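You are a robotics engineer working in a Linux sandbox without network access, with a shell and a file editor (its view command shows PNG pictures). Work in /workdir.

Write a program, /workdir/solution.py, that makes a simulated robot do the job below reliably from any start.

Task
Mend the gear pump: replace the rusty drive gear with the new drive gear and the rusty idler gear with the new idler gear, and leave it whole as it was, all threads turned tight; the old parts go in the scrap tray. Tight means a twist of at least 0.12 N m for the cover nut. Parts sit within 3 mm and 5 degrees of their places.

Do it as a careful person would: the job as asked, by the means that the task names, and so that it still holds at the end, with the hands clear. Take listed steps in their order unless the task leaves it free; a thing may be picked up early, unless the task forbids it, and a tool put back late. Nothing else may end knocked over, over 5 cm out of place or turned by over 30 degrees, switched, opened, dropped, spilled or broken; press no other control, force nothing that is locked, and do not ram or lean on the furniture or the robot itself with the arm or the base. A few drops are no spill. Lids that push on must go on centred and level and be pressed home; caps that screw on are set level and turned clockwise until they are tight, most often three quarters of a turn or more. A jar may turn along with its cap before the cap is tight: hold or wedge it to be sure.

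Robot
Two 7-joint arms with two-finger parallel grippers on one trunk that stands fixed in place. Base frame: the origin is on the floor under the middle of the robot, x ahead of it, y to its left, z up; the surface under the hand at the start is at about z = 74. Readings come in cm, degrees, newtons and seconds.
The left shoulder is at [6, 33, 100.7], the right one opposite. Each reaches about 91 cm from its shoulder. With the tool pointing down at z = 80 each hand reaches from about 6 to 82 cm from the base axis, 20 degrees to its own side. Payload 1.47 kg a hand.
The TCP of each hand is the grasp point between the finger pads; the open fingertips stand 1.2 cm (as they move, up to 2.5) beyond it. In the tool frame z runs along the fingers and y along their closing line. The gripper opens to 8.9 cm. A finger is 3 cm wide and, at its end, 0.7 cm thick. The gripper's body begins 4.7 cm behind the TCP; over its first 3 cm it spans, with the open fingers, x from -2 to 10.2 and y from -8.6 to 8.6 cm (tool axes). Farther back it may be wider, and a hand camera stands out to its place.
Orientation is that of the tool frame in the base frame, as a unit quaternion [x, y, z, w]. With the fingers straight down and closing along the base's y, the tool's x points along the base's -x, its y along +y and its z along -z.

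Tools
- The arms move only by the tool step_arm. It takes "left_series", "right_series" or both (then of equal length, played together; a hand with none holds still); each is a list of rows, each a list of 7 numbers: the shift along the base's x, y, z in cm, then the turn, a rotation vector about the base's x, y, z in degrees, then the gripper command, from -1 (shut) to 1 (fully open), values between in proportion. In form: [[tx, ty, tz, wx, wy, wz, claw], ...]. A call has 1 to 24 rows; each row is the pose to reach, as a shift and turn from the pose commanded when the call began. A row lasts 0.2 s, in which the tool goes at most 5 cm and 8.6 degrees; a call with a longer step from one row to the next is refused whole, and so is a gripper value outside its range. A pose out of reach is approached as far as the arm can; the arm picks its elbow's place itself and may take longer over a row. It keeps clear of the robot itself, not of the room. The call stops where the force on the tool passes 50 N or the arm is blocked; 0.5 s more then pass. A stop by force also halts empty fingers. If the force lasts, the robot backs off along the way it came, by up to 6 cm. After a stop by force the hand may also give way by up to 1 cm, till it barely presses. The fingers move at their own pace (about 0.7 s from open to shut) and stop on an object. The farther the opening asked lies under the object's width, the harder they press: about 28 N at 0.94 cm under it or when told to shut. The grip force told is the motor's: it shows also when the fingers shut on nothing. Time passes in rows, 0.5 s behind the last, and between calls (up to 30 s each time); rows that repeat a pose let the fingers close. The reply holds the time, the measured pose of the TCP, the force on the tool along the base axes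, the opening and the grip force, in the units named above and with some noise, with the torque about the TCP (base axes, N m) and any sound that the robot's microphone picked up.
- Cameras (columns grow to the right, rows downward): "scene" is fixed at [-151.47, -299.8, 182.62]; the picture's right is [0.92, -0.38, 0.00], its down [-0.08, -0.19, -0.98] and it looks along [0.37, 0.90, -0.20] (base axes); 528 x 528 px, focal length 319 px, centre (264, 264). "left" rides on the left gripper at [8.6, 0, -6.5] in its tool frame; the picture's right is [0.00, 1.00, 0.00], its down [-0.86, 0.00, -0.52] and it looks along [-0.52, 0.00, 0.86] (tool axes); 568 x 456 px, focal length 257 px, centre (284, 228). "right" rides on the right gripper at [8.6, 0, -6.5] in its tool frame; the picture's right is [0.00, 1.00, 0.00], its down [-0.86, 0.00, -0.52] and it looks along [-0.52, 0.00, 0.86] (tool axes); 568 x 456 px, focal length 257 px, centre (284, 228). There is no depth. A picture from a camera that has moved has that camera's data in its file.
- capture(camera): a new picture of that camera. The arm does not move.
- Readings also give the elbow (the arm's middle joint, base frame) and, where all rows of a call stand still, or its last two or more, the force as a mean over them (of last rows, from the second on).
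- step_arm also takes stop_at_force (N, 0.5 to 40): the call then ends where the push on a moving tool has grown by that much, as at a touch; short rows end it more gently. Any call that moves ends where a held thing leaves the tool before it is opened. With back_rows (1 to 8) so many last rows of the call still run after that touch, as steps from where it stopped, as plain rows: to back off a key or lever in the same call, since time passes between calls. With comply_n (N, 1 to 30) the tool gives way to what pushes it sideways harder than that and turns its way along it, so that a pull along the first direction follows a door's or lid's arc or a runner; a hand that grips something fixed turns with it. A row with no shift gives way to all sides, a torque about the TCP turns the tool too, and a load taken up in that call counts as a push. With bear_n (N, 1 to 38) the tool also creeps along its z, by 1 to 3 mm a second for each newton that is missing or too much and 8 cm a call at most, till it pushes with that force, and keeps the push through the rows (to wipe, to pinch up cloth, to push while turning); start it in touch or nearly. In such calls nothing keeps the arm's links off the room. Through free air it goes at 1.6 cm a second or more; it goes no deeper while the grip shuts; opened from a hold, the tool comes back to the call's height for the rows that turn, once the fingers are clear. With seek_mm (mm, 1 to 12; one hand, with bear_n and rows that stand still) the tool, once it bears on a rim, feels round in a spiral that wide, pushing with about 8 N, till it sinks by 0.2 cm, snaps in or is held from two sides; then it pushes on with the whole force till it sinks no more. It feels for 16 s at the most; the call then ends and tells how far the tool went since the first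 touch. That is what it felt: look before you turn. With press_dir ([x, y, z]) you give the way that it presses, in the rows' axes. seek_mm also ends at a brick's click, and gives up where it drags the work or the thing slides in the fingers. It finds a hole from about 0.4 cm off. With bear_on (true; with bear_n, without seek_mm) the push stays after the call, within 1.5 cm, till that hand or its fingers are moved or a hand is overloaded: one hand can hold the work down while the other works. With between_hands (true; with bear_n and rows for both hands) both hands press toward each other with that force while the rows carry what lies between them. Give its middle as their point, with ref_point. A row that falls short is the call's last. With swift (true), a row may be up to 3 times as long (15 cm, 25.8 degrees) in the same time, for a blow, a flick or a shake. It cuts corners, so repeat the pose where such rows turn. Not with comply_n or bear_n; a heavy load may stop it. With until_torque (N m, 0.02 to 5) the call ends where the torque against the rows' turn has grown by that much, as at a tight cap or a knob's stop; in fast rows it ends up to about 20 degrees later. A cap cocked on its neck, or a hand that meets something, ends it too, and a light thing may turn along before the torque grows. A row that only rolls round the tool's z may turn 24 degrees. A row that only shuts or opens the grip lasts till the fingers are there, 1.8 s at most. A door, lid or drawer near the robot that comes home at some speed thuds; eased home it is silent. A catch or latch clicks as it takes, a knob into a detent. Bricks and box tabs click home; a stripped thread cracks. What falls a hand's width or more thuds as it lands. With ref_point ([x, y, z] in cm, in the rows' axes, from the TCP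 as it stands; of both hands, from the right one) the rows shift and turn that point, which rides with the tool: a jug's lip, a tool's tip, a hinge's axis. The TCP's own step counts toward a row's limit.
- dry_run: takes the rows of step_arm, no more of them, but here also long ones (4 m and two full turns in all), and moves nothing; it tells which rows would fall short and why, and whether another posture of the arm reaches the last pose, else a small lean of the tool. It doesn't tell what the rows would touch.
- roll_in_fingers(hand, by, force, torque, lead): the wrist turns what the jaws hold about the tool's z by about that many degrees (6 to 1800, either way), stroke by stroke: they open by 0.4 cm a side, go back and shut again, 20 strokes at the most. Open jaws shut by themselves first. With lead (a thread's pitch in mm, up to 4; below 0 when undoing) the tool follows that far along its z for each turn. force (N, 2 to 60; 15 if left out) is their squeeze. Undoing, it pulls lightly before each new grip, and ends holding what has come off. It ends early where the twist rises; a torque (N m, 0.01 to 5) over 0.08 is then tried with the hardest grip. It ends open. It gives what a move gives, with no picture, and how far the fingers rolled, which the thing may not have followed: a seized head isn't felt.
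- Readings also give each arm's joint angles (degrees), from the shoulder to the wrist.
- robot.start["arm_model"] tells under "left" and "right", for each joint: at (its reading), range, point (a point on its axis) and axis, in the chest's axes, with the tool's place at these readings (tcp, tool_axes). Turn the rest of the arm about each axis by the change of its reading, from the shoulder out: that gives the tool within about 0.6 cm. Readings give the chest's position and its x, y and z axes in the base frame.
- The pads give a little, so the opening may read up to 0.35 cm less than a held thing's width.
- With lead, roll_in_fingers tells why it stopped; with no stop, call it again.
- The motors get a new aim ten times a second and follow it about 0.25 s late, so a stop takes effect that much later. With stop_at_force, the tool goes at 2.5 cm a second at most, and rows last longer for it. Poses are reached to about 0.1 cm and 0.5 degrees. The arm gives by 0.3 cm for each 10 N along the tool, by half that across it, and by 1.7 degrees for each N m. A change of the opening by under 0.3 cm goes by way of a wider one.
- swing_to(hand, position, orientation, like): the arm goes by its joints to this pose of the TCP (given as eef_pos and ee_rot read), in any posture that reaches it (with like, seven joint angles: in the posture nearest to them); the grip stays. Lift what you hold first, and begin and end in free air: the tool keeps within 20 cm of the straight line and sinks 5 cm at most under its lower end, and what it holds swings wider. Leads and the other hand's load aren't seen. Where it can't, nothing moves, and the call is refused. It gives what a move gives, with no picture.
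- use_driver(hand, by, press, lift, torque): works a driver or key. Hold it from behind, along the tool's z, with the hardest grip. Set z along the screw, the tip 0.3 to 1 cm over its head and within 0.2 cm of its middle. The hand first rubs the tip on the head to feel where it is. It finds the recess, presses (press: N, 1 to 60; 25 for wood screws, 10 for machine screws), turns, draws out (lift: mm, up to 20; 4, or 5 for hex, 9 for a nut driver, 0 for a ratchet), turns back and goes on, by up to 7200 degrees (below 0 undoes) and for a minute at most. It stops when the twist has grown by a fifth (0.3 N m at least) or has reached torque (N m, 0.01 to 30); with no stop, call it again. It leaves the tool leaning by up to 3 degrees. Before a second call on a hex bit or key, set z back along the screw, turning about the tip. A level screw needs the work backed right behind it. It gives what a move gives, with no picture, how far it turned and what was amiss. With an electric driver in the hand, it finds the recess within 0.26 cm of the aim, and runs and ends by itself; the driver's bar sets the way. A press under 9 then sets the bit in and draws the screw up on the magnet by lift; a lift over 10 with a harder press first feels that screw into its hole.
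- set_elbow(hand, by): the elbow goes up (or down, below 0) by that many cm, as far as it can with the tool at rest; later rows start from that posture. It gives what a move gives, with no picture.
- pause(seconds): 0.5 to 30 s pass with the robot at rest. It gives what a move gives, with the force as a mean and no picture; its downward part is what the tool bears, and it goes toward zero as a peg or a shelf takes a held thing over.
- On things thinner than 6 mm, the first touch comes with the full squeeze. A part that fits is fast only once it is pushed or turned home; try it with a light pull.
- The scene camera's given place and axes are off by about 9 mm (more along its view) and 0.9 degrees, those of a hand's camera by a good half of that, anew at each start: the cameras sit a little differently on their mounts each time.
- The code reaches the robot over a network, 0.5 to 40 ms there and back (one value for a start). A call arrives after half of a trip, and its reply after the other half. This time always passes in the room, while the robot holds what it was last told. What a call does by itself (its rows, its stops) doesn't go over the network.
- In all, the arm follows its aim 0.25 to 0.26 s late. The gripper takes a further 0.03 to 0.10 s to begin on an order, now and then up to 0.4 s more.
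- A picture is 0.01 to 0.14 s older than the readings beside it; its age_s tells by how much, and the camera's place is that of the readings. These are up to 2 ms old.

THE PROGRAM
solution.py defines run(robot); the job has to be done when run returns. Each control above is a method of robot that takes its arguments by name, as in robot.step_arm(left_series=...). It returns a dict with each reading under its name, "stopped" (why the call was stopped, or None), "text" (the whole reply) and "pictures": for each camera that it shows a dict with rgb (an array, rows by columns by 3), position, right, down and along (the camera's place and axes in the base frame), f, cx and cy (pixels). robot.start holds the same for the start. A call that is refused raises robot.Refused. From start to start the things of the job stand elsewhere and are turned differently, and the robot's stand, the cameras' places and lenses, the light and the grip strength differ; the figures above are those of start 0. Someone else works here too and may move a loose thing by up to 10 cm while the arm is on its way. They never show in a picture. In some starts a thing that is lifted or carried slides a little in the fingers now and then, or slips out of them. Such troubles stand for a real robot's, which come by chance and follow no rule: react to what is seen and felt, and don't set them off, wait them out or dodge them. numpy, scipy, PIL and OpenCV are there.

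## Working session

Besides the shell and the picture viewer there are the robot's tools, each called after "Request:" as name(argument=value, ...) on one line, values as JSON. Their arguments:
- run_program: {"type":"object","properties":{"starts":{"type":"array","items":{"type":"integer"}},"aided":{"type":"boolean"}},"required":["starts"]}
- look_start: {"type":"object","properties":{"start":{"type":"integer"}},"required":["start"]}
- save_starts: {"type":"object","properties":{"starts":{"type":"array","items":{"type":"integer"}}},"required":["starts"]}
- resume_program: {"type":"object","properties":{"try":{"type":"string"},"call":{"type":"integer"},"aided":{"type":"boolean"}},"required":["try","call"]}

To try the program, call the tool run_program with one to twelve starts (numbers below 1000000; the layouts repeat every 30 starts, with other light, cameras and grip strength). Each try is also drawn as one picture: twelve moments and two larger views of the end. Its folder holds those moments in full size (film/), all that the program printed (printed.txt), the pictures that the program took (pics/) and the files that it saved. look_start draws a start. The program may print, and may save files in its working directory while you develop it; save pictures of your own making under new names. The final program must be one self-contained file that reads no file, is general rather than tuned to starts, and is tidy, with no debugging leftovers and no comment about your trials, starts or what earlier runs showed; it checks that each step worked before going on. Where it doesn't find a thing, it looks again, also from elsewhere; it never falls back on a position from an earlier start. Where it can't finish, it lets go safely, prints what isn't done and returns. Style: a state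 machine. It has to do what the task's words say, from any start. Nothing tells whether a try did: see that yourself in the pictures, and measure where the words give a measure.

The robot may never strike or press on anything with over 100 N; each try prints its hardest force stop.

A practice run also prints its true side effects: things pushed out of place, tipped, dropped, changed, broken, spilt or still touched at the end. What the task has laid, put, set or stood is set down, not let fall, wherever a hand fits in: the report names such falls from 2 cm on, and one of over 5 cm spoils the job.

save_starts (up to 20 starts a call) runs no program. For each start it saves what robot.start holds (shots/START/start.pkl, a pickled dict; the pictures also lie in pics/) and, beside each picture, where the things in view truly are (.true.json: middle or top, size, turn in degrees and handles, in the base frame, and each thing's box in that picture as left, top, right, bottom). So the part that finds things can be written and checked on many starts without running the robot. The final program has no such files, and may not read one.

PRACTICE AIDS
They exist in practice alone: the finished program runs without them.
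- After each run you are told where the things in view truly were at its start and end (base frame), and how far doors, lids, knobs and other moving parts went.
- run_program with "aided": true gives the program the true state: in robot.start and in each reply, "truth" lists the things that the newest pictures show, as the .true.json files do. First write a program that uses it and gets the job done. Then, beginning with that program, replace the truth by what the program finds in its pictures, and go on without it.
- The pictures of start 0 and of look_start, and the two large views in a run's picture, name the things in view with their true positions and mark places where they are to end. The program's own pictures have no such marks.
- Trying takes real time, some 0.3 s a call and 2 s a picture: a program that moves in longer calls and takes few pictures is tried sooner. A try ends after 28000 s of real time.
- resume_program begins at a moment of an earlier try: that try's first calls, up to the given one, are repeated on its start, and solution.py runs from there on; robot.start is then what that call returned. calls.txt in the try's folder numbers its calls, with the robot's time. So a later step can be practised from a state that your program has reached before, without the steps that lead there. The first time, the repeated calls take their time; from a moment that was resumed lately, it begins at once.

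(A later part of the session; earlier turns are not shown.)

```bash
cd /workdir/dev; ls; wc -l p*.py; cat build.sh; cat p0_head.py p4_hand.py
```

```text
a1.py
a2.py
a3.py
ba.py
build.sh
cal.pkl
dbg.py
e1.py
e2.py
e3.py
e4.py
e5.py
e6.py
e7.py
e8.py
e9.py
ed.py
eps.pkl
fake.py
fake2.py
geo.py
k1.pkl
k18.pkl
k23.pkl
k27.pkl
k28.pkl
k37.pkl
k70.pkl
k8.pkl
layouts.pkl
lg.sh
lib0.py
mont.py
ortho.py
p0_head.py
p1_models.py
p2_vision.py
p3_find.py
p4_hand.py
p5_scene.py
p6_job.py
t1.py
t2.py
t3.py
t4.py
t40.py
t41.py
t42.py
t43.py
t44.py
t45.py
t46.py
t5.py
t50.py
t51.py
t52.py
t53.py
t6.py
t60.py
t61.py
t62.py
t63.py
t64.py
t65.py
t66.py
t67.py
t7.py
t70.py
t71.py
t72.py
t73.py
t74.py
t8.py
t80.py
t81.py
t82.py
t83.py
t84.py
t85.py
t9.py
tr.py
tv.py
v1
v2
v3
v4
v5
v6
v7
v8
x1.py
x2.py
x3.py
x4.py
x5.py
x6.py
xl.py
xs.py
    86 p0_head.py
   222 p1_models.py
   223 p2_vision.py
   244 p3_find.py
   275 p4_hand.py
   246 p5_scene.py
   732 p6_job.py
  2028 total
#!/bin/bash
# usage: build.sh [final|dev] [state.b64] [extra.py]
cd /workdir/dev
cat p0_head.py p1_models.py p2_vision.py p3_find.py p4_hand.py p5_scene.py p6_job.py > ../solution.py
if [ "$1" != final ]; then cat dbg.py >> ../solution.py
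  [ -n "$2" ] && [ "$2" != - ] && echo "BLOB='$(for f in ${2//,/ }; do cat ../runs/$f.b64; echo -n ' '; done)'" >> ../solution.py
  [ -n "$3" ] && cat $3 >> ../solution.py
fi
cd /tmp && python3 -c "exec(compile(open('/workdir/solution.py').read(),'s','exec'))" && echo built
"""Mend the gear pump: swap both rusty gears for the new ones and close it up again.

Lengths are in cm, angles in degrees, forces in newtons. A pose is a 4 x 4 matrix.
"""
from collections import namedtuple
from copy import copy
from functools import cached_property, lru_cache
from itertools import product

import cv2
import numpy as np
from scipy import ndimage
from scipy.optimize import least_squares
from scipy.spatial.distance import cdist
from scipy.spatial.transform import Rotation

# ------------------------------------------------------------------ geometry

X, Y, Z = np.eye(3)


def unit(v):
    v = np.asarray(v, float)
    return v / np.maximum(np.linalg.norm(v, axis=-1, keepdims=True), 1e-9)


def rot(vector):
    return Rotation.from_rotvec(vector, degrees=True).as_matrix()


def rotvec(matrix):
    return Rotation.from_matrix(matrix[:3, :3]).as_rotvec(degrees=True)


def pose(place=(0, 0, 0), turn=np.eye(3)):
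    out = np.eye(4)
    out[:3, :3], out[:3, 3] = turn, place
    return out


def inv(p):
    return pose(-p[:3, :3].T @ p[:3, 3], p[:3, :3].T)


def apply(p, points):
    return np.asarray(points, float) @ p[:3, :3].T + p[:3, 3]


def shifted(p, by):
    return pose(p[:3, 3] + by, p[:3, :3])


def nudged(p, step):
    """Shift and turn a pose about its own origin, along the axes of its parent frame."""
    return pose(p[:3, 3] + step[:3], rot(step[3:6]) @ p[:3, :3])


def spun(p, angle):
    """Turn a pose about its own z axis."""
    return p @ pose(turn=rot(Z * angle))


def heading(v):
    return float(np.degrees(np.arctan2(v[1], v[0])))


def compass(angle):
    return np.array([np.cos(np.radians(angle)), np.sin(np.radians(angle)), 0.0])


def angle_between(a, b):
    return float(np.degrees(np.arccos(np.clip(unit(a) @ unit(b), -1, 1))))


def wrap(angle, period=360.0):
    return (angle + period / 2) % period - period / 2


def flat_distance(a, b):
    return float(np.hypot(a[0] - b[0], a[1] - b[1]))


def swing(a, b):
    """The smallest rotation that takes direction a to direction b."""
    return rot(unit(np.cross(a, b)) * angle_between(a, b))


# ------------------------------------------------------------------- motion

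DOWN = np.diag([-1.0, 1.0, -1.0])
FULL_OPENING = 8.9
ARM_LENGTH, WRIST_BACK, WRIST_ASIDE = 64.8, 24.7, 7.6
TWIST_LIMIT, LEAN_LIMIT = 150.0, 64.0
ROW_SHIFT, ROW_TURN, ROW_ROLL = 4.5, 8.0, 23.0


class Trouble(Exception):
    """A step did not work out; the state machine looks again and decides what to do."""


class NoWay(Trouble):
    """No hand can get to where it is needed."""


def leaning(toward, angle):
    """The rotation vector that points the fingers so many degrees toward a level direction."""
    return np.cross(unit([toward[0], toward[1], 0.0]), Z) * angle


def backed(tool, distance):
    return shifted(tool, -distance * tool[:3, 2])


def lifted(p, height):
    return shifted(p, Z * height)


def shares(count):
    """The ends of so many equal steps from 0 to 1."""
    count = max(1, int(np.ceil(count - 1e-6)))
    return np.arange(1, count + 1) / count


def difference(goal, p):
    """The shift and turn that take a pose to a goal."""
    return np.r_[goal[:3, 3] - p[:3, 3], rotvec(goal @ inv(p))]


def nearest_on_way(poses, tool):
    way = [nudged(a, difference(b, a) * f) for a, b in zip(poses, poses[1:]) for f in (0, *shares(20))]
    return min(way, key=lambda p: np.linalg.norm(difference(tool, p) * (1, 1, 1, 0.1, 0.1, 0.1)))


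@lru_cache(maxsize=None)
def hand_points(opening):
    """Points all over the fingers, the gripper's body, its camera and the wrist, in the tool's frame."""
    mix = shares(4)[:, None, None, None]
    fingers = [(block[:, None] * mix + block[None] * (1 - mix)).reshape(-1, 3) for block in finger_blocks(opening)]
    span = 6.3 + 0.26 * opening
    body = np.mgrid[-2:2:3j, -span:span:11j, -7.7:-4.7:2j].reshape(3, -1).T
    camera = np.mgrid[3:10.4:6j, -2.6:2.6:4j, -10:-4.7:3j].reshape(3, -1).T
    plug = np.mgrid[-5.6:-3:2j, -1.9:1.9:3j, -11.5:-7.8:2j].reshape(3, -1).T
    wrist = np.array([(x, y, z) for x, y in circle(4.8, corners=16) for z in np.arange(-9, -27, -2.5)])
    points = np.vstack([*fingers, body, camera, plug, wrist])
    return points[np.unique(np.round(points / 0.45), axis=0, return_index=True)[1]]


class Hand:
    """One arm with its gripper and camera.

    Its twist is the roll of the tool from the middle of the wrist's range, where the camera
    points away from the shoulder.
    """

    def __init__(self, robot, side, readings):
        self.robot, self.side, self.readings = robot, side, readings
        self.sign = 1 if side == "left" else -1
        self.shoulder = np.array([6.0, 33.0 * self.sign, 0.0]) + readings["chest position"]
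        self.mount = Mount()
        self.aim, self.asked, self.settled = self.tool, self.opening, True
        self.part, self.grip, self.deliveries = None, None, 0
        self.parked, self.adrift, self.view = False, False, None

    def read(self, name):
        return np.array(self.readings[f"{self.side}_{name}"], float)

    @property
    def tool(self):
        return pose(self.read("eef_pos"), Rotation.from_quat(self.read("ee_rot")).as_matrix())

    @property
    def opening(self):
        return float(self.read("opening"))

    @property
    def force(self):
        """The force on the tool, as a mean where the last call gave one."""
        return self.read("mean force" if f"{self.side}_mean force" in self.readings else "contact_force")

    def note(self, reply):
        self.readings.update(reply)

    def check_load(self, way=()):
        """Notice a part that has left the fingers; it will have done so about two rows back along the way."""
        if self.part and self.opening < self.grip.width - 0.6:
            part, self.part, way = self.part, None, [*way, self.tool]
            row = np.argmin([self.miss(p)[0] for p in way[:-1]] or [0])
            part.pose, part.where = way[max(0, row - 2)] @ part.pose, "lost"
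            raise Trouble(f"the {part.name} slipped out of the fingers")

    def rest(self):
        if not self.settled:
            self.note(self.robot.pause(seconds=0.5))
            self.settled = True
            self.check_load()

    def look(self):
        self.rest()
        self.view = View(self.robot.capture(camera=self.side)["pictures"][self.side], self.mount, self.opening)
        return self.view

    def shape(self, opening):
        """Points on the hand and on what it holds, in the tool's frame."""
        if self.part:
            return np.vstack([hand_points(self.grip.width), apply(self.part.pose, self.part.model.corners)])
        return hand_points(round(opening, 1))

    def posed(self, place, twist, lean=(0, 0, 0)):
        """The tool at a place with a twist, leaning from straight down by a level rotation vector."""
        return pose(place, rot(lean) @ rot(Z * (heading(place - self.shoulder) + 180 + twist)) @ DOWN)

    def twist_and_lean(self, tool):
        lean = swing(-Z, tool[:3, 2])
        yaw = heading((lean.T @ tool[:3, :3] @ DOWN)[:, 0])
        return wrap(yaw - 180 - heading(tool[:3, 3] - self.shoulder)), rotvec(lean)

    def spare_reach(self, tool):
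        """How much farther the arm could stretch at this pose."""
        axis, out = tool[:3, 2], tool[:3, 3] - WRIST_BACK * tool[:3, 2] - self.shoulder
        return ARM_LENGTH - np.linalg.norm(out - WRIST_ASIDE * unit(out - (out @ axis) * axis))

    def strain(self, *tools):
        """How awkward it is to go from here to these poses; infinite if they are out of reach."""
        twist, lean = self.twist_and_lean(tools[0])
        spare = min(self.spare_reach(tool) for tool in tools)
        if abs(twist) > TWIST_LIMIT or spare < 0.5 or np.linalg.norm(lean) > LEAN_LIMIT:
            return np.inf
        turn = abs(twist - self.twist_and_lean(self.aim)[0])
        camera_under = max(0.0, -tools[0][2, 0])
        stretched_or_folded = max(0.0, 4 - spare, spare - 34)
        return turn / 300 + (twist / 200) ** 2 + lean @ lean / 40 ** 2 + 3 * camera_under + 0.4 * stretched_or_folded

    def serves(self, place):
        """Whether the hand can work at this pose with its fingers straight down."""
        return flat_distance(place[:3, 3], self.shoulder) < 66

    def path(self, *stations):
        """Poses a row apart along straight lines between stations, with the wrist within its range."""
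        poses = []
        for start, goal in zip(stations, stations[1:]):
            (twist, lean0), (twist1, lean1) = self.twist_and_lean(start), self.twist_and_lean(goal)
            turn, shift = twist1 - twist, goal[:3, 3] - start[:3, 3]
            if np.linalg.norm(rotvec(goal @ inv(start))) < 20:
                turn = wrap(turn)

            def at(share, rolled):
                return self.posed(start[:3, 3] + shift * share, twist + rolled, lean0 + (lean1 - lean0) * share)

            for count in range(len(shares(np.linalg.norm(shift) / ROW_SHIFT)), 99):
                gliding = np.clip(turn, -4.0 * count, 4.0 * count)
                leg = [at(f, gliding * f) for f in (0, *shares(count))]
                if all(np.linalg.norm(rotvec(b @ inv(a))) < ROW_TURN for a, b in zip(leg, leg[1:])):
                    break
            roll, middle = turn - gliding, count // 2
            rolling = [spun(leg[middle], -roll * f) for f in shares(abs(roll) / ROW_ROLL) if roll]
            poses += leg[1:middle + 1] + rolling + [spun(p, -roll) for p in leg[middle + 1:]]
        return poses

    def rows(self, poses, openings=None):
        rows, turn = [], np.zeros(3)
        for p, opening in zip(poses, openings or [self.asked] * len(poses)):
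            short = rotvec(p @ inv(self.aim))
            turn = min(short, short - 360 * unit(short), key=lambda t: np.linalg.norm(t - turn))
            claw = np.clip(2 * opening / FULL_OPENING - 1, -1, 1)
            rows.append([float(v) for v in (*(p[:3, 3] - self.aim[:3, 3]), *turn, claw)])
        return rows

    def miss(self, goal):
        return np.linalg.norm(goal[:3, 3] - self.tool[:3, 3]), np.linalg.norm(rotvec(goal @ inv(self.tool)))

    def send(self, poses, openings=None, **options):
        """Play up to 24 poses as rows; returns why the call was stopped, or None."""
        reply = self.robot.step_arm(**{f"{self.side}_series": self.rows(poses, openings)}, **options)
        dropped_in_full_swing = "left the tool" in (reply["stopped"] or "")
        self.note(self.robot.pause(seconds=0.5) if dropped_in_full_swing else reply)
        self.asked = openings[-1] if openings else self.asked
        way, (off, askew) = [self.aim, *poses], self.miss(poses[-1])
        astray = reply["stopped"] or (off > 0.3 or askew > 0.9 if self.adrift else off > 0.7 or askew > 3)
        if not astray:
            self.aim = poses[-1]
        elif "row's line" in (reply["stopped"] or ""):
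            self.aim = nearest_on_way(way, self.tool)
        else:
            self.aim = self.tool
        self.settled = len(poses) > 2 and all(np.allclose(p, poses[-1]) for p in poses[-3:]) and not astray
        self.parked = False
        self.check_load(way)
        return reply["stopped"]

    def can_follow(self, poses):
        sparse = poses[::-1][::1 + len(poses) // 24][::-1]
        return "every row is in reach" in self.robot.dry_run(**{f"{self.side}_series": self.rows(sparse)})

    def move(self, *stations):
        """Go along straight lines through free air."""
        poses = self.path(self.aim, *stations)
        while poses:
            batch, poses = poses[:24], poses[24:]
            stopped = self.send(batch)
            off, askew = self.miss(batch[-1])
            if stopped or not self.adrift and (off > 0.9 or askew > 4):
                raise Trouble(f"the {self.side} hand fell {off:.1f} cm and {askew:.0f} degrees short ({stopped})")
        self.adrift = False

    def raise_elbow(self):
        """Bring the elbow back up if it has swung out sideways."""
        _, lift, swivel = np.sin(np.radians(self.read("joint angles")[:3]))
        if abs(lift * swivel) > 0.3:
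            self.note(self.robot.set_elbow(hand=self.side, by=15))
            self.check_load()

    def untangle(self, goal):
        """Go to a pose high in free air by the joints, into the plain elbow-up posture."""
        like = [-self.sign * heading(goal[:3, 3] - self.shoulder), 15, 0, 100, 0, 70,
                self.sign * self.twist_and_lean(goal)[0]]
        try:
            self.note(self.robot.swing_to(hand=self.side, position=goal[:3, 3].tolist(), like=[float(j) for j in like],
                                          orientation=Rotation.from_matrix(goal[:3, :3]).as_quat().tolist()))
        except self.robot.Refused:
            return self.move(goal)
        self.aim = goal if self.miss(goal)[0] < 0.7 else self.tool
        self.settled = self.parked = False
        self.check_load()

    def feel(self, goal, force, pace=0.3):
        """Go slowly to a pose, pace cm a row; returns whether something was touched on the way."""
        step = difference(goal, self.aim)
        count = max(np.linalg.norm(step[:3]) / pace, np.linalg.norm(step[3:]) / ROW_TURN)
        poses = [nudged(self.aim, step * f) for f in shares(count)]
        return any(self.send(poses[k:k + 24], stop_at_force=force) for k in range(0, len(poses), 24))

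    def seek(self, force):
        """Press the held part down and feel round until it sinks. That leaves the arm's own aim in doubt."""
        self.send([self.aim] * 2, bear_n=force, seek_mm=4, press_dir=[0, 0, -1])
        self.aim, self.adrift = self.tool, True

    def slide(self, way, force):
        """Shift the tool slowly while it presses down. That too leaves the arm's own aim in doubt."""
        poses = [shifted(self.aim, way * f) for f in (0, 0, 0, *shares(np.linalg.norm(way) / 0.3))]
        self.send(poses, bear_n=force, press_dir=[0, 0, -1], stop_at_force=force + 12)
        self.aim, self.adrift = self.tool, True

    def set_fingers(self, opening):
        self.send([self.aim] * 2, [opening] * 2)

    def take(self, part, grip, lying):
        """Shut the fingers on a part that lies at a pose."""
        self.set_fingers(0.0)
        if abs(self.opening - grip.width) > 0.35:
            found = self.opening
            self.set_fingers(grip.clear)
            raise Trouble(f"the fingers shut to {found:.1f} cm on the {part.name}, not to {grip.width:.1f}")
        left_free_by_pads = difference(inv(self.tool) @ lying, inv(grip.tool)) * (1, 0, 1, 0, 1, 0)
        part.pose, part.where = nudged(inv(grip.tool), left_free_by_pads), "hand"
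        self.part, self.grip, self.deliveries = part, grip, 0

    def release(self, where):
        part, self.part = self.part, None
        part.pose, part.where = self.tool @ part.pose, where
        self.set_fingers(self.grip.clear)
```

```bash
cd /workdir/dev; sed -n 1,420p p6_job.py
```

```text
# -------------------------------------------------------- the state machine

TIGHT = 0.12
FIRST_TOUCH = {"drive": 2.9, "idler": 2.9, "plate": 4.6, "cover": 3.8, "nut": 1.4}
THREAD_START = 0.95


class Repair:
    """Each state is a method that does one step, checks it and returns the next state."""
    SEEN = 0.35
    PATIENCE = 14

    def __init__(self, robot):
        self.robot, self.scene = robot, Scene()
        readings = dict(robot.start)
        self.hands = self.left, self.right = [Hand(robot, side, readings) for side in ("left", "right")]
        self.views = [View(readings["pictures"][hand.side], hand.mount, hand.opening) for hand in self.hands]
        self.jobs, self.skipped, self.setbacks = None, [], 0
        self.dice = np.random.default_rng(0)

    def run(self, state):
        while state:
            try:
                state = state()
            except Exception as trouble:
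                print(f"In {state.__name__}: {trouble}")
                self.setbacks += 1
                state = self.recover if self.setbacks <= self.PATIENCE else self.finish

    @property
    def part(self):
        return self.jobs[0][0]

    @property
    def goal(self):
        return self.jobs[0][1]

    @property
    def holder(self):
        return next((hand for hand in self.hands if hand.part), None)

    def other(self, hand):
        return self.right if hand is self.left else self.left

    # -- getting about

    def go(self, hand, goal, then=()):
        """Travel to a pose by the lowest clear way; returns whether there is one."""
        scene, shape = self.scene, hand.shape(FULL_OPENING)
        needed = scene.gaps(shape, [hand.aim, goal]).clip(None, 1.8) - 0.2
        near = flat_distance(hand.aim[:3, 3], goal[:3, 3]) < 3 and np.linalg.norm(rotvec(goal @ inv(hand.aim))) < 10
        routes = [[]] if near else []
        for extra, pull in ((0, 0), (0, 6), (4, 0), (2, 12), (9, 3), (7, 12), (16, 16)):
            tops = [lifted(p, scene.rise_to_cruise(shape, p)) for p in (hand.aim, goal)]
            overs = [shifted(p, Z * extra + pull * unit((hand.shoulder - p[:3, 3]) * (1, 1, 0))) for p in tops]
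            routes.append([tops[0], *overs, tops[1]])
        for route in routes:
            stations = [hand.aim, *route, goal]
            stations = [b for a, b in zip(stations, stations[1:]) if not np.allclose(a, b)] or [goal]
            poses = hand.path(hand.aim, *stations)
            if (scene.gaps(shape, poses) >= needed).all() and hand.can_follow(poses + hand.path(goal, *then)):
                hand.asked = hand.asked if hand.part else FULL_OPENING
                hand.move(*stations)
                hand.raise_elbow()
                return True
        return False

    def approach(self, options):
        """Take the cheapest of some (cost, hand, hover pose, final pose, note) that can be reached.

        After repeated setbacks the choice is shuffled. The hand ends at the hover pose; returns it and the note.
        """
        shuffle = 0.7 * np.clip(self.setbacks - 1, 0, 7)
        options = sorted((o for o in options if np.isfinite(o[0])), key=lambda o: o[0] + shuffle * self.dice.random())
        for fresh in (False, True):
            for hand in dict.fromkeys(o[1] for o in options):
                self.park(self.other(hand))
                if fresh:
                    self.park(hand, afresh=True)
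                for _, _, hover, final, note in [o for o in options if o[1] is hand][:8]:
                    if self.go(hand, hover, then=[final]):
                        return hand, note
        raise NoWay("no hand has a clear way there")

    def park(self, hand, afresh=False):
        """Take a hand out of the other's way, and sort out its posture if that has gone askew."""
        goal = hand.posed(np.array([42.0, 48.0 * hand.sign, self.scene.level + 31]), 0)
        high = hand.aim[2, 3] > goal[2, 3]
        if not hand.parked and not (afresh and high) and not self.go(hand, goal):
            hand.move(lifted(hand.aim, max(0.0, goal[2, 3] - hand.aim[2, 3])))
            afresh = True
        if afresh or abs(hand.read("joint angles")[2]) > 45:
            hand.untangle(goal)
        hand.parked = True

    def withdraw(self, hand):
        """Go straight up, away from whatever the fingers have been at. A load that is stuck stays behind."""
        rise = min(7.0, self.scene.rise_to_cruise(hand.shape(hand.asked), hand.aim))
        top = lifted(hand.aim, rise)
        if rise > 0.1 and hand.part and hand.feel(top, 15, pace=0.5):
            hand.release("lost")
        if rise > 0.1 and not hand.part:
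            hand.move(top)

    def nearest_hand(self, spot):
        return min(self.hands, key=lambda h: flat_distance(spot, h.shoulder) - 12 * (h is self.left) + 5 * h.parked)

    # -- looking

    def peer(self, hand, target, distance, count):
        """Pictures of a point from different sides."""
        views, shape = [], hand.shape(FULL_OPENING)
        tools = [backed(hand.posed(target, twist, leaning(target - hand.shoulder, lean)), distance + farther)
                 for twist in range(-135, 136, 30) for lean in (0, 15, 30) for farther in (0, 6)]
        costs = [self.scene.crowding(shape, [tool]) + np.linalg.norm(tool[:3, 3] - target) / 2 for tool in tools]
        for _ in range(count):
            sides = [view.camera[:3, 3] - target for view in views]
            apart = [min([40] + [angle_between((t @ CAMERA)[:3, 3] - target, side) for side in sides]) for t in tools]
            self.approach([(cost + hand.strain(tool) - angle / 5, hand, tool, tool, None)
                           for cost, tool, angle in zip(costs, tools, apart)])
            views.append(hand.look())
        return views

    def overview(self, hand, x, y, twist=-140):
        """A picture from high over a point of the bench; the usual twist looks away from the robot."""
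        tools = [hand.posed(np.array([x - back, y, self.scene.level + 28]), twist * hand.sign) for back in (0, 5, 10)]
        self.approach([(20 * k, hand, tool, tool, None) for k, tool in enumerate(tools)])
        return hand.look()

    def sweep(self):
        """Pictures of the whole bench, from places that differ from one try to the next."""
        shift = 3.0 * (self.setbacks % 3)
        return [self.overview(hand, x + shift, y * hand.sign, twist)
                for hand in self.hands for x, y, twist in ((42, 25, -140), (42, 0, -140), (46, 12, 0))]

    def confirm(self, part, place, score):
        if score < part.least_agreement:
            part.where = "lost"
            raise Trouble(f"the {part.name} is not where it was")
        part.pose = place

    def sight(self, hand, part):
        """Check in a new picture that a loose part is where it is thought to be, and note just how it lies."""
        views, others = [hand.look()], self.scene.things(without=part)
        starts = [part.pose] + search(part.model, views, part.spins(part.pose), 1.2, 0.1, 1.5, others)[:2]
        self.confirm(part, *best_fit(part.model, views, starts, LEVEL, others))

    def fit_on_seat(self, views, part, near):
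        starts = [lifted(place, height) for height in (0, -0.4, 0.4) for place in part.spins(near)]
        return best_fit(part.model, views, starts, SEATED, self.scene.things(without=part))

    def sight_fitted(self, hand, part):
        """Check in a new picture that a part is in line with its seat; returns how high over it."""
        self.confirm(part, *self.fit_on_seat([hand.look()], part, part.pose))
        height = max(0.0, part.pose[2, 3] - part.seat[2, 3])
        part.pose = pose(part.seat[:3, 3] + Z * height, rot(Z * heading(part.pose[:3, 0])))
        return height

    def load_has_slid(self, hand):
        """Check in a new picture whether the held part has slid down or tilted between the pads."""
        view, part = hand.look(), hand.part
        pinch, closing = pose(apply(part.pose, hand.grip.pinch)), view.tool[:3, 1]
        level = unit(np.cross(closing, Z))
        pitched = [view.tool @ pinch @ pose(turn=rot(Y * a)) @ inv(pinch) @ part.pose for a in range(-28, 29, 7)]
        rough = search(part.model, [view], pitched, 1.5, 0.12, 1.5, plane=(np.cross(closing, level), 0.1 * level))
        spin = 0.5 + 6 * np.abs(part.pose[:3, 2]) * part.is_gear
        starts = [part.pose] + [inv(view.tool) @ p for p in rough[:3]]
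        place, score = best_fit(part.model, [view], starts, (0.1, 0.05, 0.1, spin[0], 3.0, spin[2]), held=True)
        ends = [Z * z for z in (part.model.corners[:, 2].min(), 0)] if part.is_gear else part.model.corners
        slid = score >= self.SEEN and np.linalg.norm(apply(place, ends) - apply(part.pose, ends), axis=1).max() > 0.33
        if slid:
            part.pose = place
        return slid

    def track(self, name, views):
        """Fit a loose fixture where it stood and where it may have been shifted to; returns the better fit."""
        old = self.scene.fixtures[name]
        same = fit(MODELS[name], views, old, LEVEL, (4, 3, 2, 2))
        shifted_to = home_in(MODELS[name], views, [nudged(old, np.r_[0, 0, 0, Z * a]) for a in range(-27, 28, 9)], 12)
        return shifted_to if shifted_to[1] > same[1] + 0.05 else same

    def tray_has_moved(self, hand):
        """Check in the hand's last picture where the tray stands; if that is in doubt, look with a free hand."""
        scene, old = self.scene, self.scene.fixtures["tray"]
        tray, score = self.track("tray", [hand.view])
        if score < self.SEEN or flat_distance(tray[:3, 3], old[:3, 3]) > 1.0:
            views = self.peer(self.other(hand) if hand.part else hand, old[:3, 3], 22, 2)
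            tray, score = find_fixture("tray", views, old[:3, 3], 16)
            if score < 0.25:
                raise Trouble("the scrap tray is not to be seen")
        return scene.move_fixture("tray", tray)

    def candidates(self, views, part, spot, radius):
        """The (kind, pose, agreement) of what looks most like the part on each surface near a spot."""
        scene, others = self.scene, self.scene.things()
        for height in scene.floors(spot, radius) if self.jobs else [0.0]:
            if part.is_gear:
                yield find_gear(views, spot + Z * height, radius, others)
            elif part.kind == "nut":
                yield part.kind, *find_nut(views, spot + Z * height, radius, others)
            elif height == 0:
                yield part.kind, *find_flat(part.model, views, spot, radius + 8, others)
        if self.jobs and scene.over_pump(spot, radius):
            for height in (0, 0.7, 1.4) if part.kind == "nut" else (0,):
                yield part.kind, *self.fit_on_seat(views, part, lifted(part.seat, height))
            if part.kind != "nut":
                yield part.kind, *find_cocked(part.model, views, [spun(part.seat, a) for a in (-10, 0, 10)], others)

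    def examine(self, spot, radius, wanted):
        """Look closely round a spot on the bench; returns whether one of the wanted parts is there."""
        scene = self.scene
        height = 7 if self.jobs and scene.over_pump(spot) else 4
        try:
            views = self.peer(self.nearest_hand(spot), spot + Z * height, 9 + radius, 3)
        except NoWay:
            return False
        self.views += views
        for name, reach in (("tray", 22), ("leaflet", 26)) if self.jobs else ():
            if flat_distance(spot, scene.fixtures[name][:3, 3]) < reach:
                place, score = self.track(name, views)
                if score > 0.42:
                    scene.move_fixture(name, place)
        for _ in range(3):
            part = self.identify(views, wanted[0], spot, radius)
            if part is None or part in wanted:
                return part is not None
            views = [view.apart_from([(part.model, part.pose)]) for view in views]
        return False

    def identify(self, views, sought, spot, radius):
        """Which of the parts that are like the sought one shows best near a spot, if any. Notes where it lies."""
        scene = self.scene
        for kind, place, score in sorted(self.candidates(views, sought, spot, radius), key=lambda c: -c[2]):
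            least = 0.45 if scene.over_pump(place[:3, 3]) else sought.least_agreement
            if score < least - 0.03 * min(sought.missed, 2):
                continue
            for part in scene.placed():
                if (np.abs((place - part.pose)[:3, 3]) < (0.7, 0.7, 0.4)).all():
                    return part
            adrift = ("lost", "loose", "tray") if sought.is_gear and self.jobs else ("lost",)
            parts = [p for p in scene.parts
                     if p.kind == kind and p.where in adrift and (not self.jobs or colour_fits(views, p, place))]
            if parts and (sought.is_flat or scene.could_rest(parts[0], place)):
                part = parts[0]
                if kind == "cover":
                    place = right_way_round(views, place)
                elif kind == "plate":
                    place = spun(place, 180 * (place[:3, 0] @ part.pose[:3, 0] < 0))
                part.pose = place
                part.where = scene.whereabouts(part)
                return part
        return None

    def clues(self, part):
        """Spots where a lost part may be, with radii; each is worked out only when those before have failed."""
        scene = self.scene
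        last = np.r_[part.pose[:2, 3], scene.level]

        def suspects(views):
            if part.is_flat:
                spots = [spot_flat(part.model, views, last, 35, scene.things())[:3, 3]]
            else:
                spots = strangers(views, scene.things(), scene.level, scene.inland)[:6]
            spots = sorted(filter(self.within_reach, spots), key=lambda spot: flat_distance(spot, last))
            return [(spot, 2.5) for spot in spots]

        yield last, 4.0
        yield from suspects(self.views[-3:])[:3]
        yield from sorted(((p[:3, 3], 8.0) for p in (scene.pump, scene.fixtures["tray"])),
                          key=lambda clue: flat_distance(clue[0], last))
        yield from suspects(self.sweep())
        yield from ((apply(scene.fixtures["rack"], Y * y), 7.0) for y in (7, -7))

    def within_reach(self, spot):
        return min(flat_distance(spot, hand.shoulder) for hand in self.hands) < 78

    # -- states: finding things

    def find_pump(self):
        scene = self.scene
        found = [f for view in self.views for f in find_pump(view, scene.level)]
        for hand in self.hands:
            self.park(hand, afresh=True)
        if max([0] + [score for _, score in found]) < 0.62 or self.setbacks:
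            self.views = self.sweep()
            found = [f for view in self.views for f in find_pump(view, scene.level)]
        if not found:
            raise Trouble("the pump is not to be seen")
        scene.set_pump(max(found, key=lambda f: f[1])[0])
        return self.calibrate

    def calibrate(self):
        """Work out how each camera sits, and where exactly the pump stands."""
        scene = self.scene
        for hand in (self.right, self.left):
            x, y, _ = middle = scene.pump[:3, 3]
            wide = self.overview(hand, x - 6, y + 16 * hand.sign)
            views = self.peer(hand, middle + Z * 7, 12, 4) + [wide]
            pump, score = calibrate(views, scene.pump)
            if score < 0.5:
                raise Trouble(f"the {hand.side} camera's pictures don't agree with the pump")
            hand.mount.known = True
            scene.set_pump(pump)
            self.views = [wide] + self.views + views[:-1]
        return self.survey

    def survey(self):
        """Find the tray, the rack, the leaflet, the free bench and the new gears."""
        scene = self.scene
        if self.setbacks:
            self.views = self.sweep() + self.views[:4]
        scene.fixtures.clear()
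        for name, offset in (("leaflet", 22 * X), ("tray", -5 * Y), ("rack", -5 * Y)):
            rest = [view.apart_from(scene.things()) for view in self.views[:6 if self.setbacks else 4]]
            scene.fixtures[name], score = find_fixture(name, rest, scene.pump[:3, 3] + offset, 36)
            if score < 0.4 - 0.03 * min(self.setbacks, 5):
                raise Trouble(f"the {name} is not to be seen")
        scene.bare = bare_bench(self.views, scene.level)
        scene.inland = inland(scene.bare)
        spots = list(filter(self.within_reach, strangers(self.views, scene.things(), scene.level, scene.inland)))[:6]
        for spot in sorted(spots[:2], key=lambda s: self.nearest_hand(s).parked) + spots[2:]:
            wanted = [gear for gear in scene.new if gear.where == "lost"]
            if wanted and all(flat_distance(spot, g.pose[:3, 3]) > 4 for g in scene.new if g not in wanted):
                self.examine(spot, 2.5, wanted)
        for gear in scene.new:
            gear.missed = min(2, gear.missed + (gear.where == "lost"))
        if any(gear.where == "lost" for gear in scene.new):
            raise Trouble("a new gear is not to be seen")
        for name in ("tray", "rack"):
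            scene.fixtures[name], _ = fit(MODELS[name], self.views, scene.fixtures[name], LEVEL, (3, 2, 2))
        self.jobs = ([(part, "bench") for part in (*scene.nuts, scene.cover, scene.plate)]
                     + [(gear, "tray") for gear in scene.rusty]
                     + [(part, "pump") for part in (*scene.new, scene.plate, scene.cover, *scene.nuts)])
        self.setbacks = 0
        return self.choose

    def hunt(self):
        """Find a part that has been moved or dropped: first round its last place, then all over the bench."""
        part, self.views = self.part, []
        if any(self.examine(spot, radius, [part]) for spot, radius in self.clues(part)):
            part.missed = min(part.missed, 2)
            return self.choose
        part.missed += 1
        if self.goal == "tray" and part.missed > 1:
            self.skipped.append(self.jobs.pop(0))
            return self.choose
        raise Trouble(f"the {part.name} is not to be seen")

    # -- states: the work

    def choose(self):
        """Decide the next step from where the part in question is, and where it has to go."""
        while self.jobs and self.part.where == self.goal:
            self.jobs.pop(0)
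            self.setbacks = 0
        if not self.jobs or self.setbacks > self.PATIENCE or self.part.missed > 4:
            return self.finish
        part, hand = self.part, self.holder
        if part.where == "lost":
            return self.hunt
        if part.kind == "nut" and part.where in ("pump", "stud"):
            return self.tighten if self.goal == "pump" else self.unscrew
        if not hand:
            return self.pick_up
        hand.deliveries += 1
        if hand.deliveries > 5:
            return self.let_go
        if part.is_flat and not hand.grip.mounts:
            return self.hand_over
        if self.goal == "tray" and hand.deliveries <= 3:
            return self.scrap
        if self.goal == "pump" and hand.deliveries <= 2 and hand.grip.mounts and hand.serves(part.seat):
            return self.mount
        return self.set_aside

    def grip_cost(self, hand, grip, tool):
        """How awkward a grip is with the tool at this pose; infinite if it can't be had."""
        tools = [tool, lifted(tool, 2.5), lifted(tool, 5.5)]
        strain = hand.strain(*tools) if tool[2, 2] < -0.4 else np.inf
        return strain + grip.cost + self.scene.crowding(hand_points(grip.clear), tools) if strain < np.inf else strain

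    def reach_for(self, part, hands, bias):
        """Bring the best hand over a part; returns the hand and its grip."""
        options = []
        for hand, lying, grip in product(hands, part.guises(part.pose), grips(part.kind)):
            tool = lying @ grip.tool
            cost = self.grip_cost(hand, grip, tool)
            if np.isfinite(cost):
                options.append((cost + bias(hand, grip, tool), hand, lifted(tool, 5.5), tool, (grip, lying)))
        hand, (grip, part.pose) = self.approach(options)
        return hand, grip

    def close_in(self, hand, tool, opening):
        """Go down to a grip from over it, ready to stop at a touch."""
        hand.asked = opening
        hand.move(lifted(tool, 4.5))
        if hand.feel(tool, 6, pace=0.45) and hand.tool[2, 3] > tool[2, 3] + 0.35:
            raise Trouble("the fingers met something on their way down")

    def tip_up(self, hand):
        """Raise a lying gear with its foot kept down, so that its weight doesn't turn it in the fingers."""
        gear = hand.part
        lying = hand.aim @ gear.pose
        angle, axis = angle_between(lying[:3, 2], Z) - 25, unit(np.cross(lying[:3, 2], Z))
        spot = np.r_[lying[:2, 3], apply(lying, gear.model.corners)[:, 2].min() + 0.1]
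        tools = [resting(gear.model, rot(axis * angle * f) @ lying[:3, :3], spot) @ inv(gear.pose)
                 for f in shares(angle / 5)]
        if angle > 10 and self.scene.gaps(hand_points(hand.grip.width), tools).min() > 0 and hand.can_follow(tools):
            hand.send(tools, stop_at_force=8)

    def pick_up(self):
        scene, part = self.scene, self.part

        def detour(hand, grip, tool):
            regrip = self.goal == "pump" and not (grip.mounts and hand.serves(part.seat))
            return np.inf if part.fumbled(tool) else 7 * regrip + 2.5 * (hand is self.right)

        for _ in range(3):
            try:
```

```bash
cd /workdir/dev; sed -n 420,740p p6_job.py
```

```text
            try:
                hand, grip = self.reach_for(part, self.hands, detour)
            except NoWay:
                if part.where == "pump":
                    raise
                return self.drag
            planned = part.pose
            if part.where != "pump":
                self.sight(hand, part)
            if np.linalg.norm((part.pose - planned)[:3, 3]) < 0.5:
                break
        lift = 5.0 if scene.over_pump(part.pose[:3, 3]) else 1.0
        try:
            self.close_in(hand, part.pose @ grip.tool, grip.clear)
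            hand.take(part, grip, part.pose)
        except Trouble:
            if part.where != "pump":
                part.fumbles.append(part.pose @ grip.tool)
                part.where = "lost"
            raise
        if part.is_gear and grip.mounts:
            self.tip_up(hand)
        if hand.feel(lifted(hand.aim, lift), 15, pace=0.5):
            raise Trouble(f"the {part.name} does not lift")
        return self.choose

    def drag(self):
        """Draw a part that no grip can get at into the open, under the shut fingertips."""
        scene, part, shape = self.scene, self.part, hand_points(0.0)
        corners = apply(part.pose, part.model.corners)
        top = np.r_[part.middle[:2], max(c[2] for c in corners if flat_distance(c, part.middle) < 3.6)]
        part.where, part.fumbles, options = "lost", [], []
        for (cost, way), hand, twist in product(scene.drags(part), self.hands, range(-135, 136, 30)):
            cost += 2 * max(0.0, flat_distance(top + way, hand.shoulder) - 64)
            for lean in (np.zeros(3), leaning(-way, 20), leaning(top - hand.shoulder, 30)):
                tool = backed(hand.posed(top + Z * 0.4, twist, lean), fingertip(0.0))
                tools = [tool, shifted(tool, way), lifted(tool, 6.5)]
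                strain = hand.strain(*tools)
                if np.isfinite(strain):
                    options.append((cost + strain + scene.crowding(shape, tools), hand, tools[2], tool, (tool, way)))
        hand, (tool, part.dragged) = self.approach(options)
        hand.set_fingers(0.0)
        if hand.feel(lifted(tool, 1.0), 5, pace=0.5) or hand.feel(lifted(tool, -1.5), 3, pace=0.25):
            hand.slide(part.dragged, 7)
            part.pose = shifted(part.pose, (hand.tool - tool)[:3, 3] * (1, 1, 0))
        self.withdraw(hand)
        raise Trouble(f"the {part.name} was out of the fingers' reach, and has been dragged")

    def carry_over(self, hand, places):
        """Bring the held part over the best of the (cost, pose) that places() offers; returns that pose."""
        scene = self.scene
        for _ in range(3):
            shape, body, options = hand.shape(None), hand_points(hand.grip.clear), []
            for cost, place in places():
                tool = place @ inv(hand.part.pose)
                hover = lifted(tool, scene.rise_to_cruise(shape, tool))
                cost += hand.strain(tool, hover)
                if np.isfinite(cost):
                    fingers_first = np.clip(scene.level + 0.15 - apply(tool, body)[:, 2].min(), 0.1, 0.9)
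                    cost += scene.crowding(body, [lifted(tool, h) for h in (fingers_first, 3, 6)] + [hover])
                    options.append((cost, hand, hover, tool, place))
            _, place = self.approach(options)
            if not self.load_has_slid(hand):
                break
        return place

    def put_down(self, hand, place, where):
        """Lower the held part from right over a place until it rests there, and let go."""
        part = hand.part
        tool = place @ inv(part.pose)
        touched = hand.feel(lifted(tool, 1.5), 5, pace=0.5) or hand.feel(lifted(tool, -2.5), 3, pace=0.25)
        off = abs(hand.tool[2, 3] - tool[2, 3])
        if not touched or off > 0.8 + 1.4 * (hand.deliveries - 1):
            self.scene.bare[np.linalg.norm(bench_grid(place[2, 3]) - place[:3, 3], axis=2) < 5] = 0
            raise Trouble(f"the {part.name} did not come to rest where it should")
        hand.release(where if off < 0.8 else "lost")
        part.pose = lifted(part.pose, place[2, 3] - part.pose[2, 3])
        self.withdraw(hand)

    def set_aside(self):
        """Set the held part down on bare bench within the left hand's reach, as upright as the grip allows."""
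        scene, hand, part = self.scene, self.holder, self.part
        tilts = {0: 0.0} if part.is_flat else {0: 0.0, 90: 6.0} if part.is_gear else {0: 0.0, 26: 3.0, 90: 6.0}

        def next_grip(place):
            ways = [(grip, place @ grip.tool) for grip in grips(part.kind) if grip.mounts or not part.is_gear]
            return min(12, *(self.grip_cost(self.left, *way) for way in sorted(ways, key=lambda w: w[1][2, 2])[:2]))

        def places():
            for tilt, penalty in tilts.items():
                for turn in part.turns(tilt):
                    for cost, place in scene.free_places(part, turn, (hand.shoulder, self.left.shoulder)):
                        yield cost + penalty + (next_grip(place) if tilt == 90 else 0), place

        place = self.carry_over(hand, places)
        self.put_down(hand, place, "bench" if self.goal == "bench" and place[2, 2] > 0.99 else "lost")
        if self.goal != "bench":
            self.setbacks += 1
        return self.choose

    def let_go(self):
        """As a last resort, lower the held part just as it hangs until it rests, on bare bench if there is a way."""
        scene, hand, part = self.scene, self.holder, self.part
        for _, place in scene.free_places(part, (hand.aim @ part.pose)[:3, :3], [hand.shoulder]):
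            if self.go(hand, lifted(place @ inv(part.pose), CRUISE_Z)):
                break
        hand.feel(lifted(hand.aim, scene.level - hand.aim[2, 3]), 4, pace=0.5)
        hand.release("lost")
        self.withdraw(hand)
        return self.choose

    def meetings(self, giver, taker):
        """The ways for the hands to meet in the air between them, as options for the one that holds the cover."""
        cover, by_end = giver.part, giver.grip.width == COVER_H
        for x, yaw, pitch in product((38, 45), range(0, 360, 20), (-135, -45, 45, 135)):
            place = pose((x, 0, self.scene.level + 21), rot(Z * yaw) @ rot(X * pitch))
            giving = place @ inv(cover.pose)
            for grip in [g for g in grips("cover") if g.mounts] if by_end else END_GRIPS:
                taking = place @ grip.tool
                cost = grip.cost + giver.strain(giving) + taker.strain(taking, backed(taking, 8))
                if np.isfinite(cost) and giver.sign * giving[1, 2] < -0.4 and taker.sign * taking[1, 2] < -0.4:
                    apart = cdist(apply(giving, hand_points(giver.grip.width)), apply(taking, hand_points(grip.clear)))
                    if apart.min() > 2.5:
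                        yield cost + self.scene.crowding(giver.shape(None), [giving]), giver, giving, giving, grip

    def hand_over(self):
        """Right the upturned cover in two passes: the other hand takes it by an end, and gives it back top up."""
        giver, cover = self.holder, self.part
        taker = self.other(giver)
        _, grip = self.approach(list(self.meetings(giver, taker)))
        self.load_has_slid(giver)
        lying = giver.tool @ cover.pose
        tool = lying @ grip.tool
        if not self.go(taker, backed(tool, 8), then=[tool]):
            raise NoWay("the hands can't meet")
        try:
            taker.asked = grip.clear
            taker.move(backed(tool, 4.5))
            if taker.feel(tool, 6, pace=0.45):
                raise Trouble("the fingers met something on their way in")
            taker.take(cover, grip, lying)
            giver.part = None
            giver.set_fingers(giver.grip.clear)
        finally:
            empty = giver if taker.part else taker
            empty.move(backed(empty.aim, 8))
        if grip.mounts:
            cover.pose = inv(taker.tool) @ right_way_round([taker.look()], taker.tool @ cover.pose)
        return self.choose

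    def scrap(self):
        """Lay the held gear down in the tray."""
        scene, hand, gear = self.scene, self.holder, self.part

        def places():
            return [(cost + max(0, 66 - tilt) / 8, place) for tilt in (48, 58, 66, 90)
                    for turn in gear.turns(tilt) for cost, place in scene.tray_places(gear, turn)]

        place = self.carry_over(hand, places)
        if self.tray_has_moved(hand) or hand.parked:
            place = self.carry_over(hand, places)
        self.put_down(hand, place, "tray")
        hand.look()
        if self.tray_has_moved(hand):
            gear.where = "lost"
        return self.choose

    def lower_home(self, hand, tool):
        """Lower the held part until the tool is at this pose, feeling for the way in; returns whether it got there."""
        part = hand.part
        home = THREAD_START + 0.25 if part.kind == "nut" else 0.4
        if hand.feel(lifted(tool, FIRST_TOUCH[part.kind] + 0.8), 5, pace=0.5):
            return False
        for _ in range(5):
            height = hand.tool[2, 3] - tool[2, 3]
            if height > home and not hand.feel(lifted(hand.aim, home - 1.2 - height), 4):
                return False
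            if hand.tool[2, 3] - tool[2, 3] > home:
                hand.seek(6 if part.is_flat else 8)
            elif part.kind != "nut" or hand.feel(lifted(hand.aim, 0.9), 4, pace=0.15):
                return True
        return False

    def mount(self):
        """Fit the held part into or onto the pump."""
        scene, hand, part = self.scene, self.holder, self.part
        seat = self.carry_over(hand, lambda: [(0.0, seat) for seat in scene.seats(part)])
        if not self.lower_home(hand, seat @ inv(part.pose)):
            raise Trouble(f"the {part.name} does not go home")
        if part.kind == "nut":
            hand.release("stud")
            part.pose = pose(seat[:3, 3] + Z * THREAD_START, rot(Z * heading(part.pose[:3, 0])))
            return self.choose
        hand.release("pump")
        part.pose = seat
        self.withdraw(hand)
        if self.sight_fitted(hand, part) > 0.35:
            part.where = "lost"
            raise Trouble(f"the {part.name} is not down on its seat")
        part.pose[2, 3] = seat[2, 3]
        return self.choose

    def grip_nut(self, way):
        """Shut the left hand's fingers on a nut on its stud, for turning it up (1) or down (-1)."""
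        nut = self.part
        for hand in self.hands:
            self.withdraw(hand)

        def wound_back(hand, _, tool):
            return way * hand.twist_and_lean(tool)[0] / 20 if tool[2, 2] < -0.99 else np.inf

        hand, grip = self.reach_for(nut, [self.left], wound_back)
        self.sight_fitted(hand, nut)
        self.close_in(hand, nut.pose @ grip.tool, grip.clear)
        self.regrip(hand, nut, grip, hand.twist_and_lean(hand.aim)[0])
        return hand, grip

    def stroke(self, hand, nut, to_twist, pace=ROW_ROLL, pull=0.0, **options):
        """Turn the gripped nut along its thread until the wrist has this twist; returns whether that was stopped."""
        start, angle = hand.aim, to_twist - hand.twist_and_lean(hand.aim)[0]
        height = nut.pose[2, 3] - nut.seat[2, 3]
        rise = np.clip(height + PITCH * angle / 360, 0, THREAD_START) - height
        poses = [lifted(spun(start, -angle * f), rise * f) for f in shares(abs(angle) / pace)]
        poses += [lifted(poses[-1], pull)] * (3 if pull else 0)
        stopped = any(hand.send(poses[k:k + 24], **options) for k in range(0, len(poses), 24))
        turned = hand.twist_and_lean(hand.aim)[0] - to_twist + angle
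        nut.pose = lifted(spun(nut.pose, turned), rise * turned / angle)
        return stopped

    def regrip(self, hand, nut, grip, twist):
        """Open, roll by whole faces of the nut to about this twist, and shut again."""
        rise = nut.pose[2, 3] + grip.tool[2, 3] - hand.aim[2, 3]
        angle = 60 * round((twist - hand.twist_and_lean(hand.aim)[0]) / 60)
        poses = [lifted(spun(hand.aim, -angle * f), rise * f) for f in (0, *shares(abs(angle) / ROW_ROLL))]
        hand.send(poses + poses[-1:], [grip.clear] * len(poses) + [0.0])
        if abs(hand.opening - grip.width) > 0.35:
            nut.where = "lost"
            raise Trouble("the fingers missed the nut")

    def unscrew(self):
        """Turn the nut up its stud until a light pull takes it off."""
        nut = self.part
        hand, grip = self.grip_nut(1)
        nut.where = "stud"
        for _ in range(14):
            if self.stroke(hand, nut, TWIST_LIMIT, pull=0.25):
                raise Trouble("the nut does not turn")
            if hand.force[2] > -1.5 or nut.pose[2, 3] > nut.seat[2, 3] + THREAD_START - 0.05:
                top = hand.aim
                if not hand.feel(lifted(top, 1.2), 10, pace=0.15):
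                    hand.take(nut, grip, hand.tool @ inv(grip.tool))
                    return self.choose
                hand.move(top)
            self.regrip(hand, nut, grip, -TWIST_LIMIT)
        raise Trouble("the nut does not come off")

    def tighten(self):
        """Run the nut down until it bites, then draw it up in small steps to twice the twist that is asked."""
        nut = self.part
        hand, grip = self.grip_nut(-1)
        for _ in range(14):
            slow = nut.pose[2, 3] - nut.seat[2, 3] < 0.2
            if self.stroke(hand, nut, -TWIST_LIMIT, 8 if slow else ROW_ROLL, until_torque=0.15):
                break
            self.regrip(hand, nut, grip, TWIST_LIMIT)
        else:
            raise Trouble("the nut does not get tight")
        twists = [0.0]
        while np.mean(twists[-2:]) < 2 * TIGHT and len(twists) < 14:
            hand.send([spun(hand.aim, 2.5)])
            nut.pose = spun(nut.pose, -2.5)
            twists.append(hand.read("wrist_torque")[2])
        hand.set_fingers(grip.clear)
        self.withdraw(hand)
        if self.sight_fitted(hand, nut) > 0.25 or np.mean(twists[-2:]) < 2 * TIGHT:
            raise Trouble("the nut is not tight on the cover")
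        nut.where = "pump"
        return self.choose

    # -- states: trouble and the end

    def recover(self):
        """Get the hands clear, then go on from what is known."""
        for hand in self.hands:
            if not hand.parked:
                if not hand.part and hand.asked < 1:
                    hand.set_fingers(3.2)
                self.withdraw(hand)
        if self.jobs is not None:
            return self.choose
        return self.survey if self.left.mount.known else self.find_pump

    def finish(self):
        """Leave nothing in the hands, take them clear of the work and tell how things stand."""
        undone = self.skipped + (self.jobs or [])
        steps = [self.recover, lambda: self.holder and self.set_aside(), lambda: self.holder and self.let_go(),
                 lambda: self.park(self.left), lambda: self.park(self.right)]
        for step in steps:
            try:
                step()
            except Exception as trouble:
                print(f"In finish: {trouble}")
        if self.jobs is None:
            print("Not done: the things of the job were not all found, so the pump is as it was.")
        elif undone:
            print("Not done: " + "; ".join(f"{part.name} to the {goal}" for part, goal in undone) + ".")
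        else:
            print("The pump is mended.")


def run(robot):
    repair = Repair(robot)
    repair.run(repair.find_pump)
```

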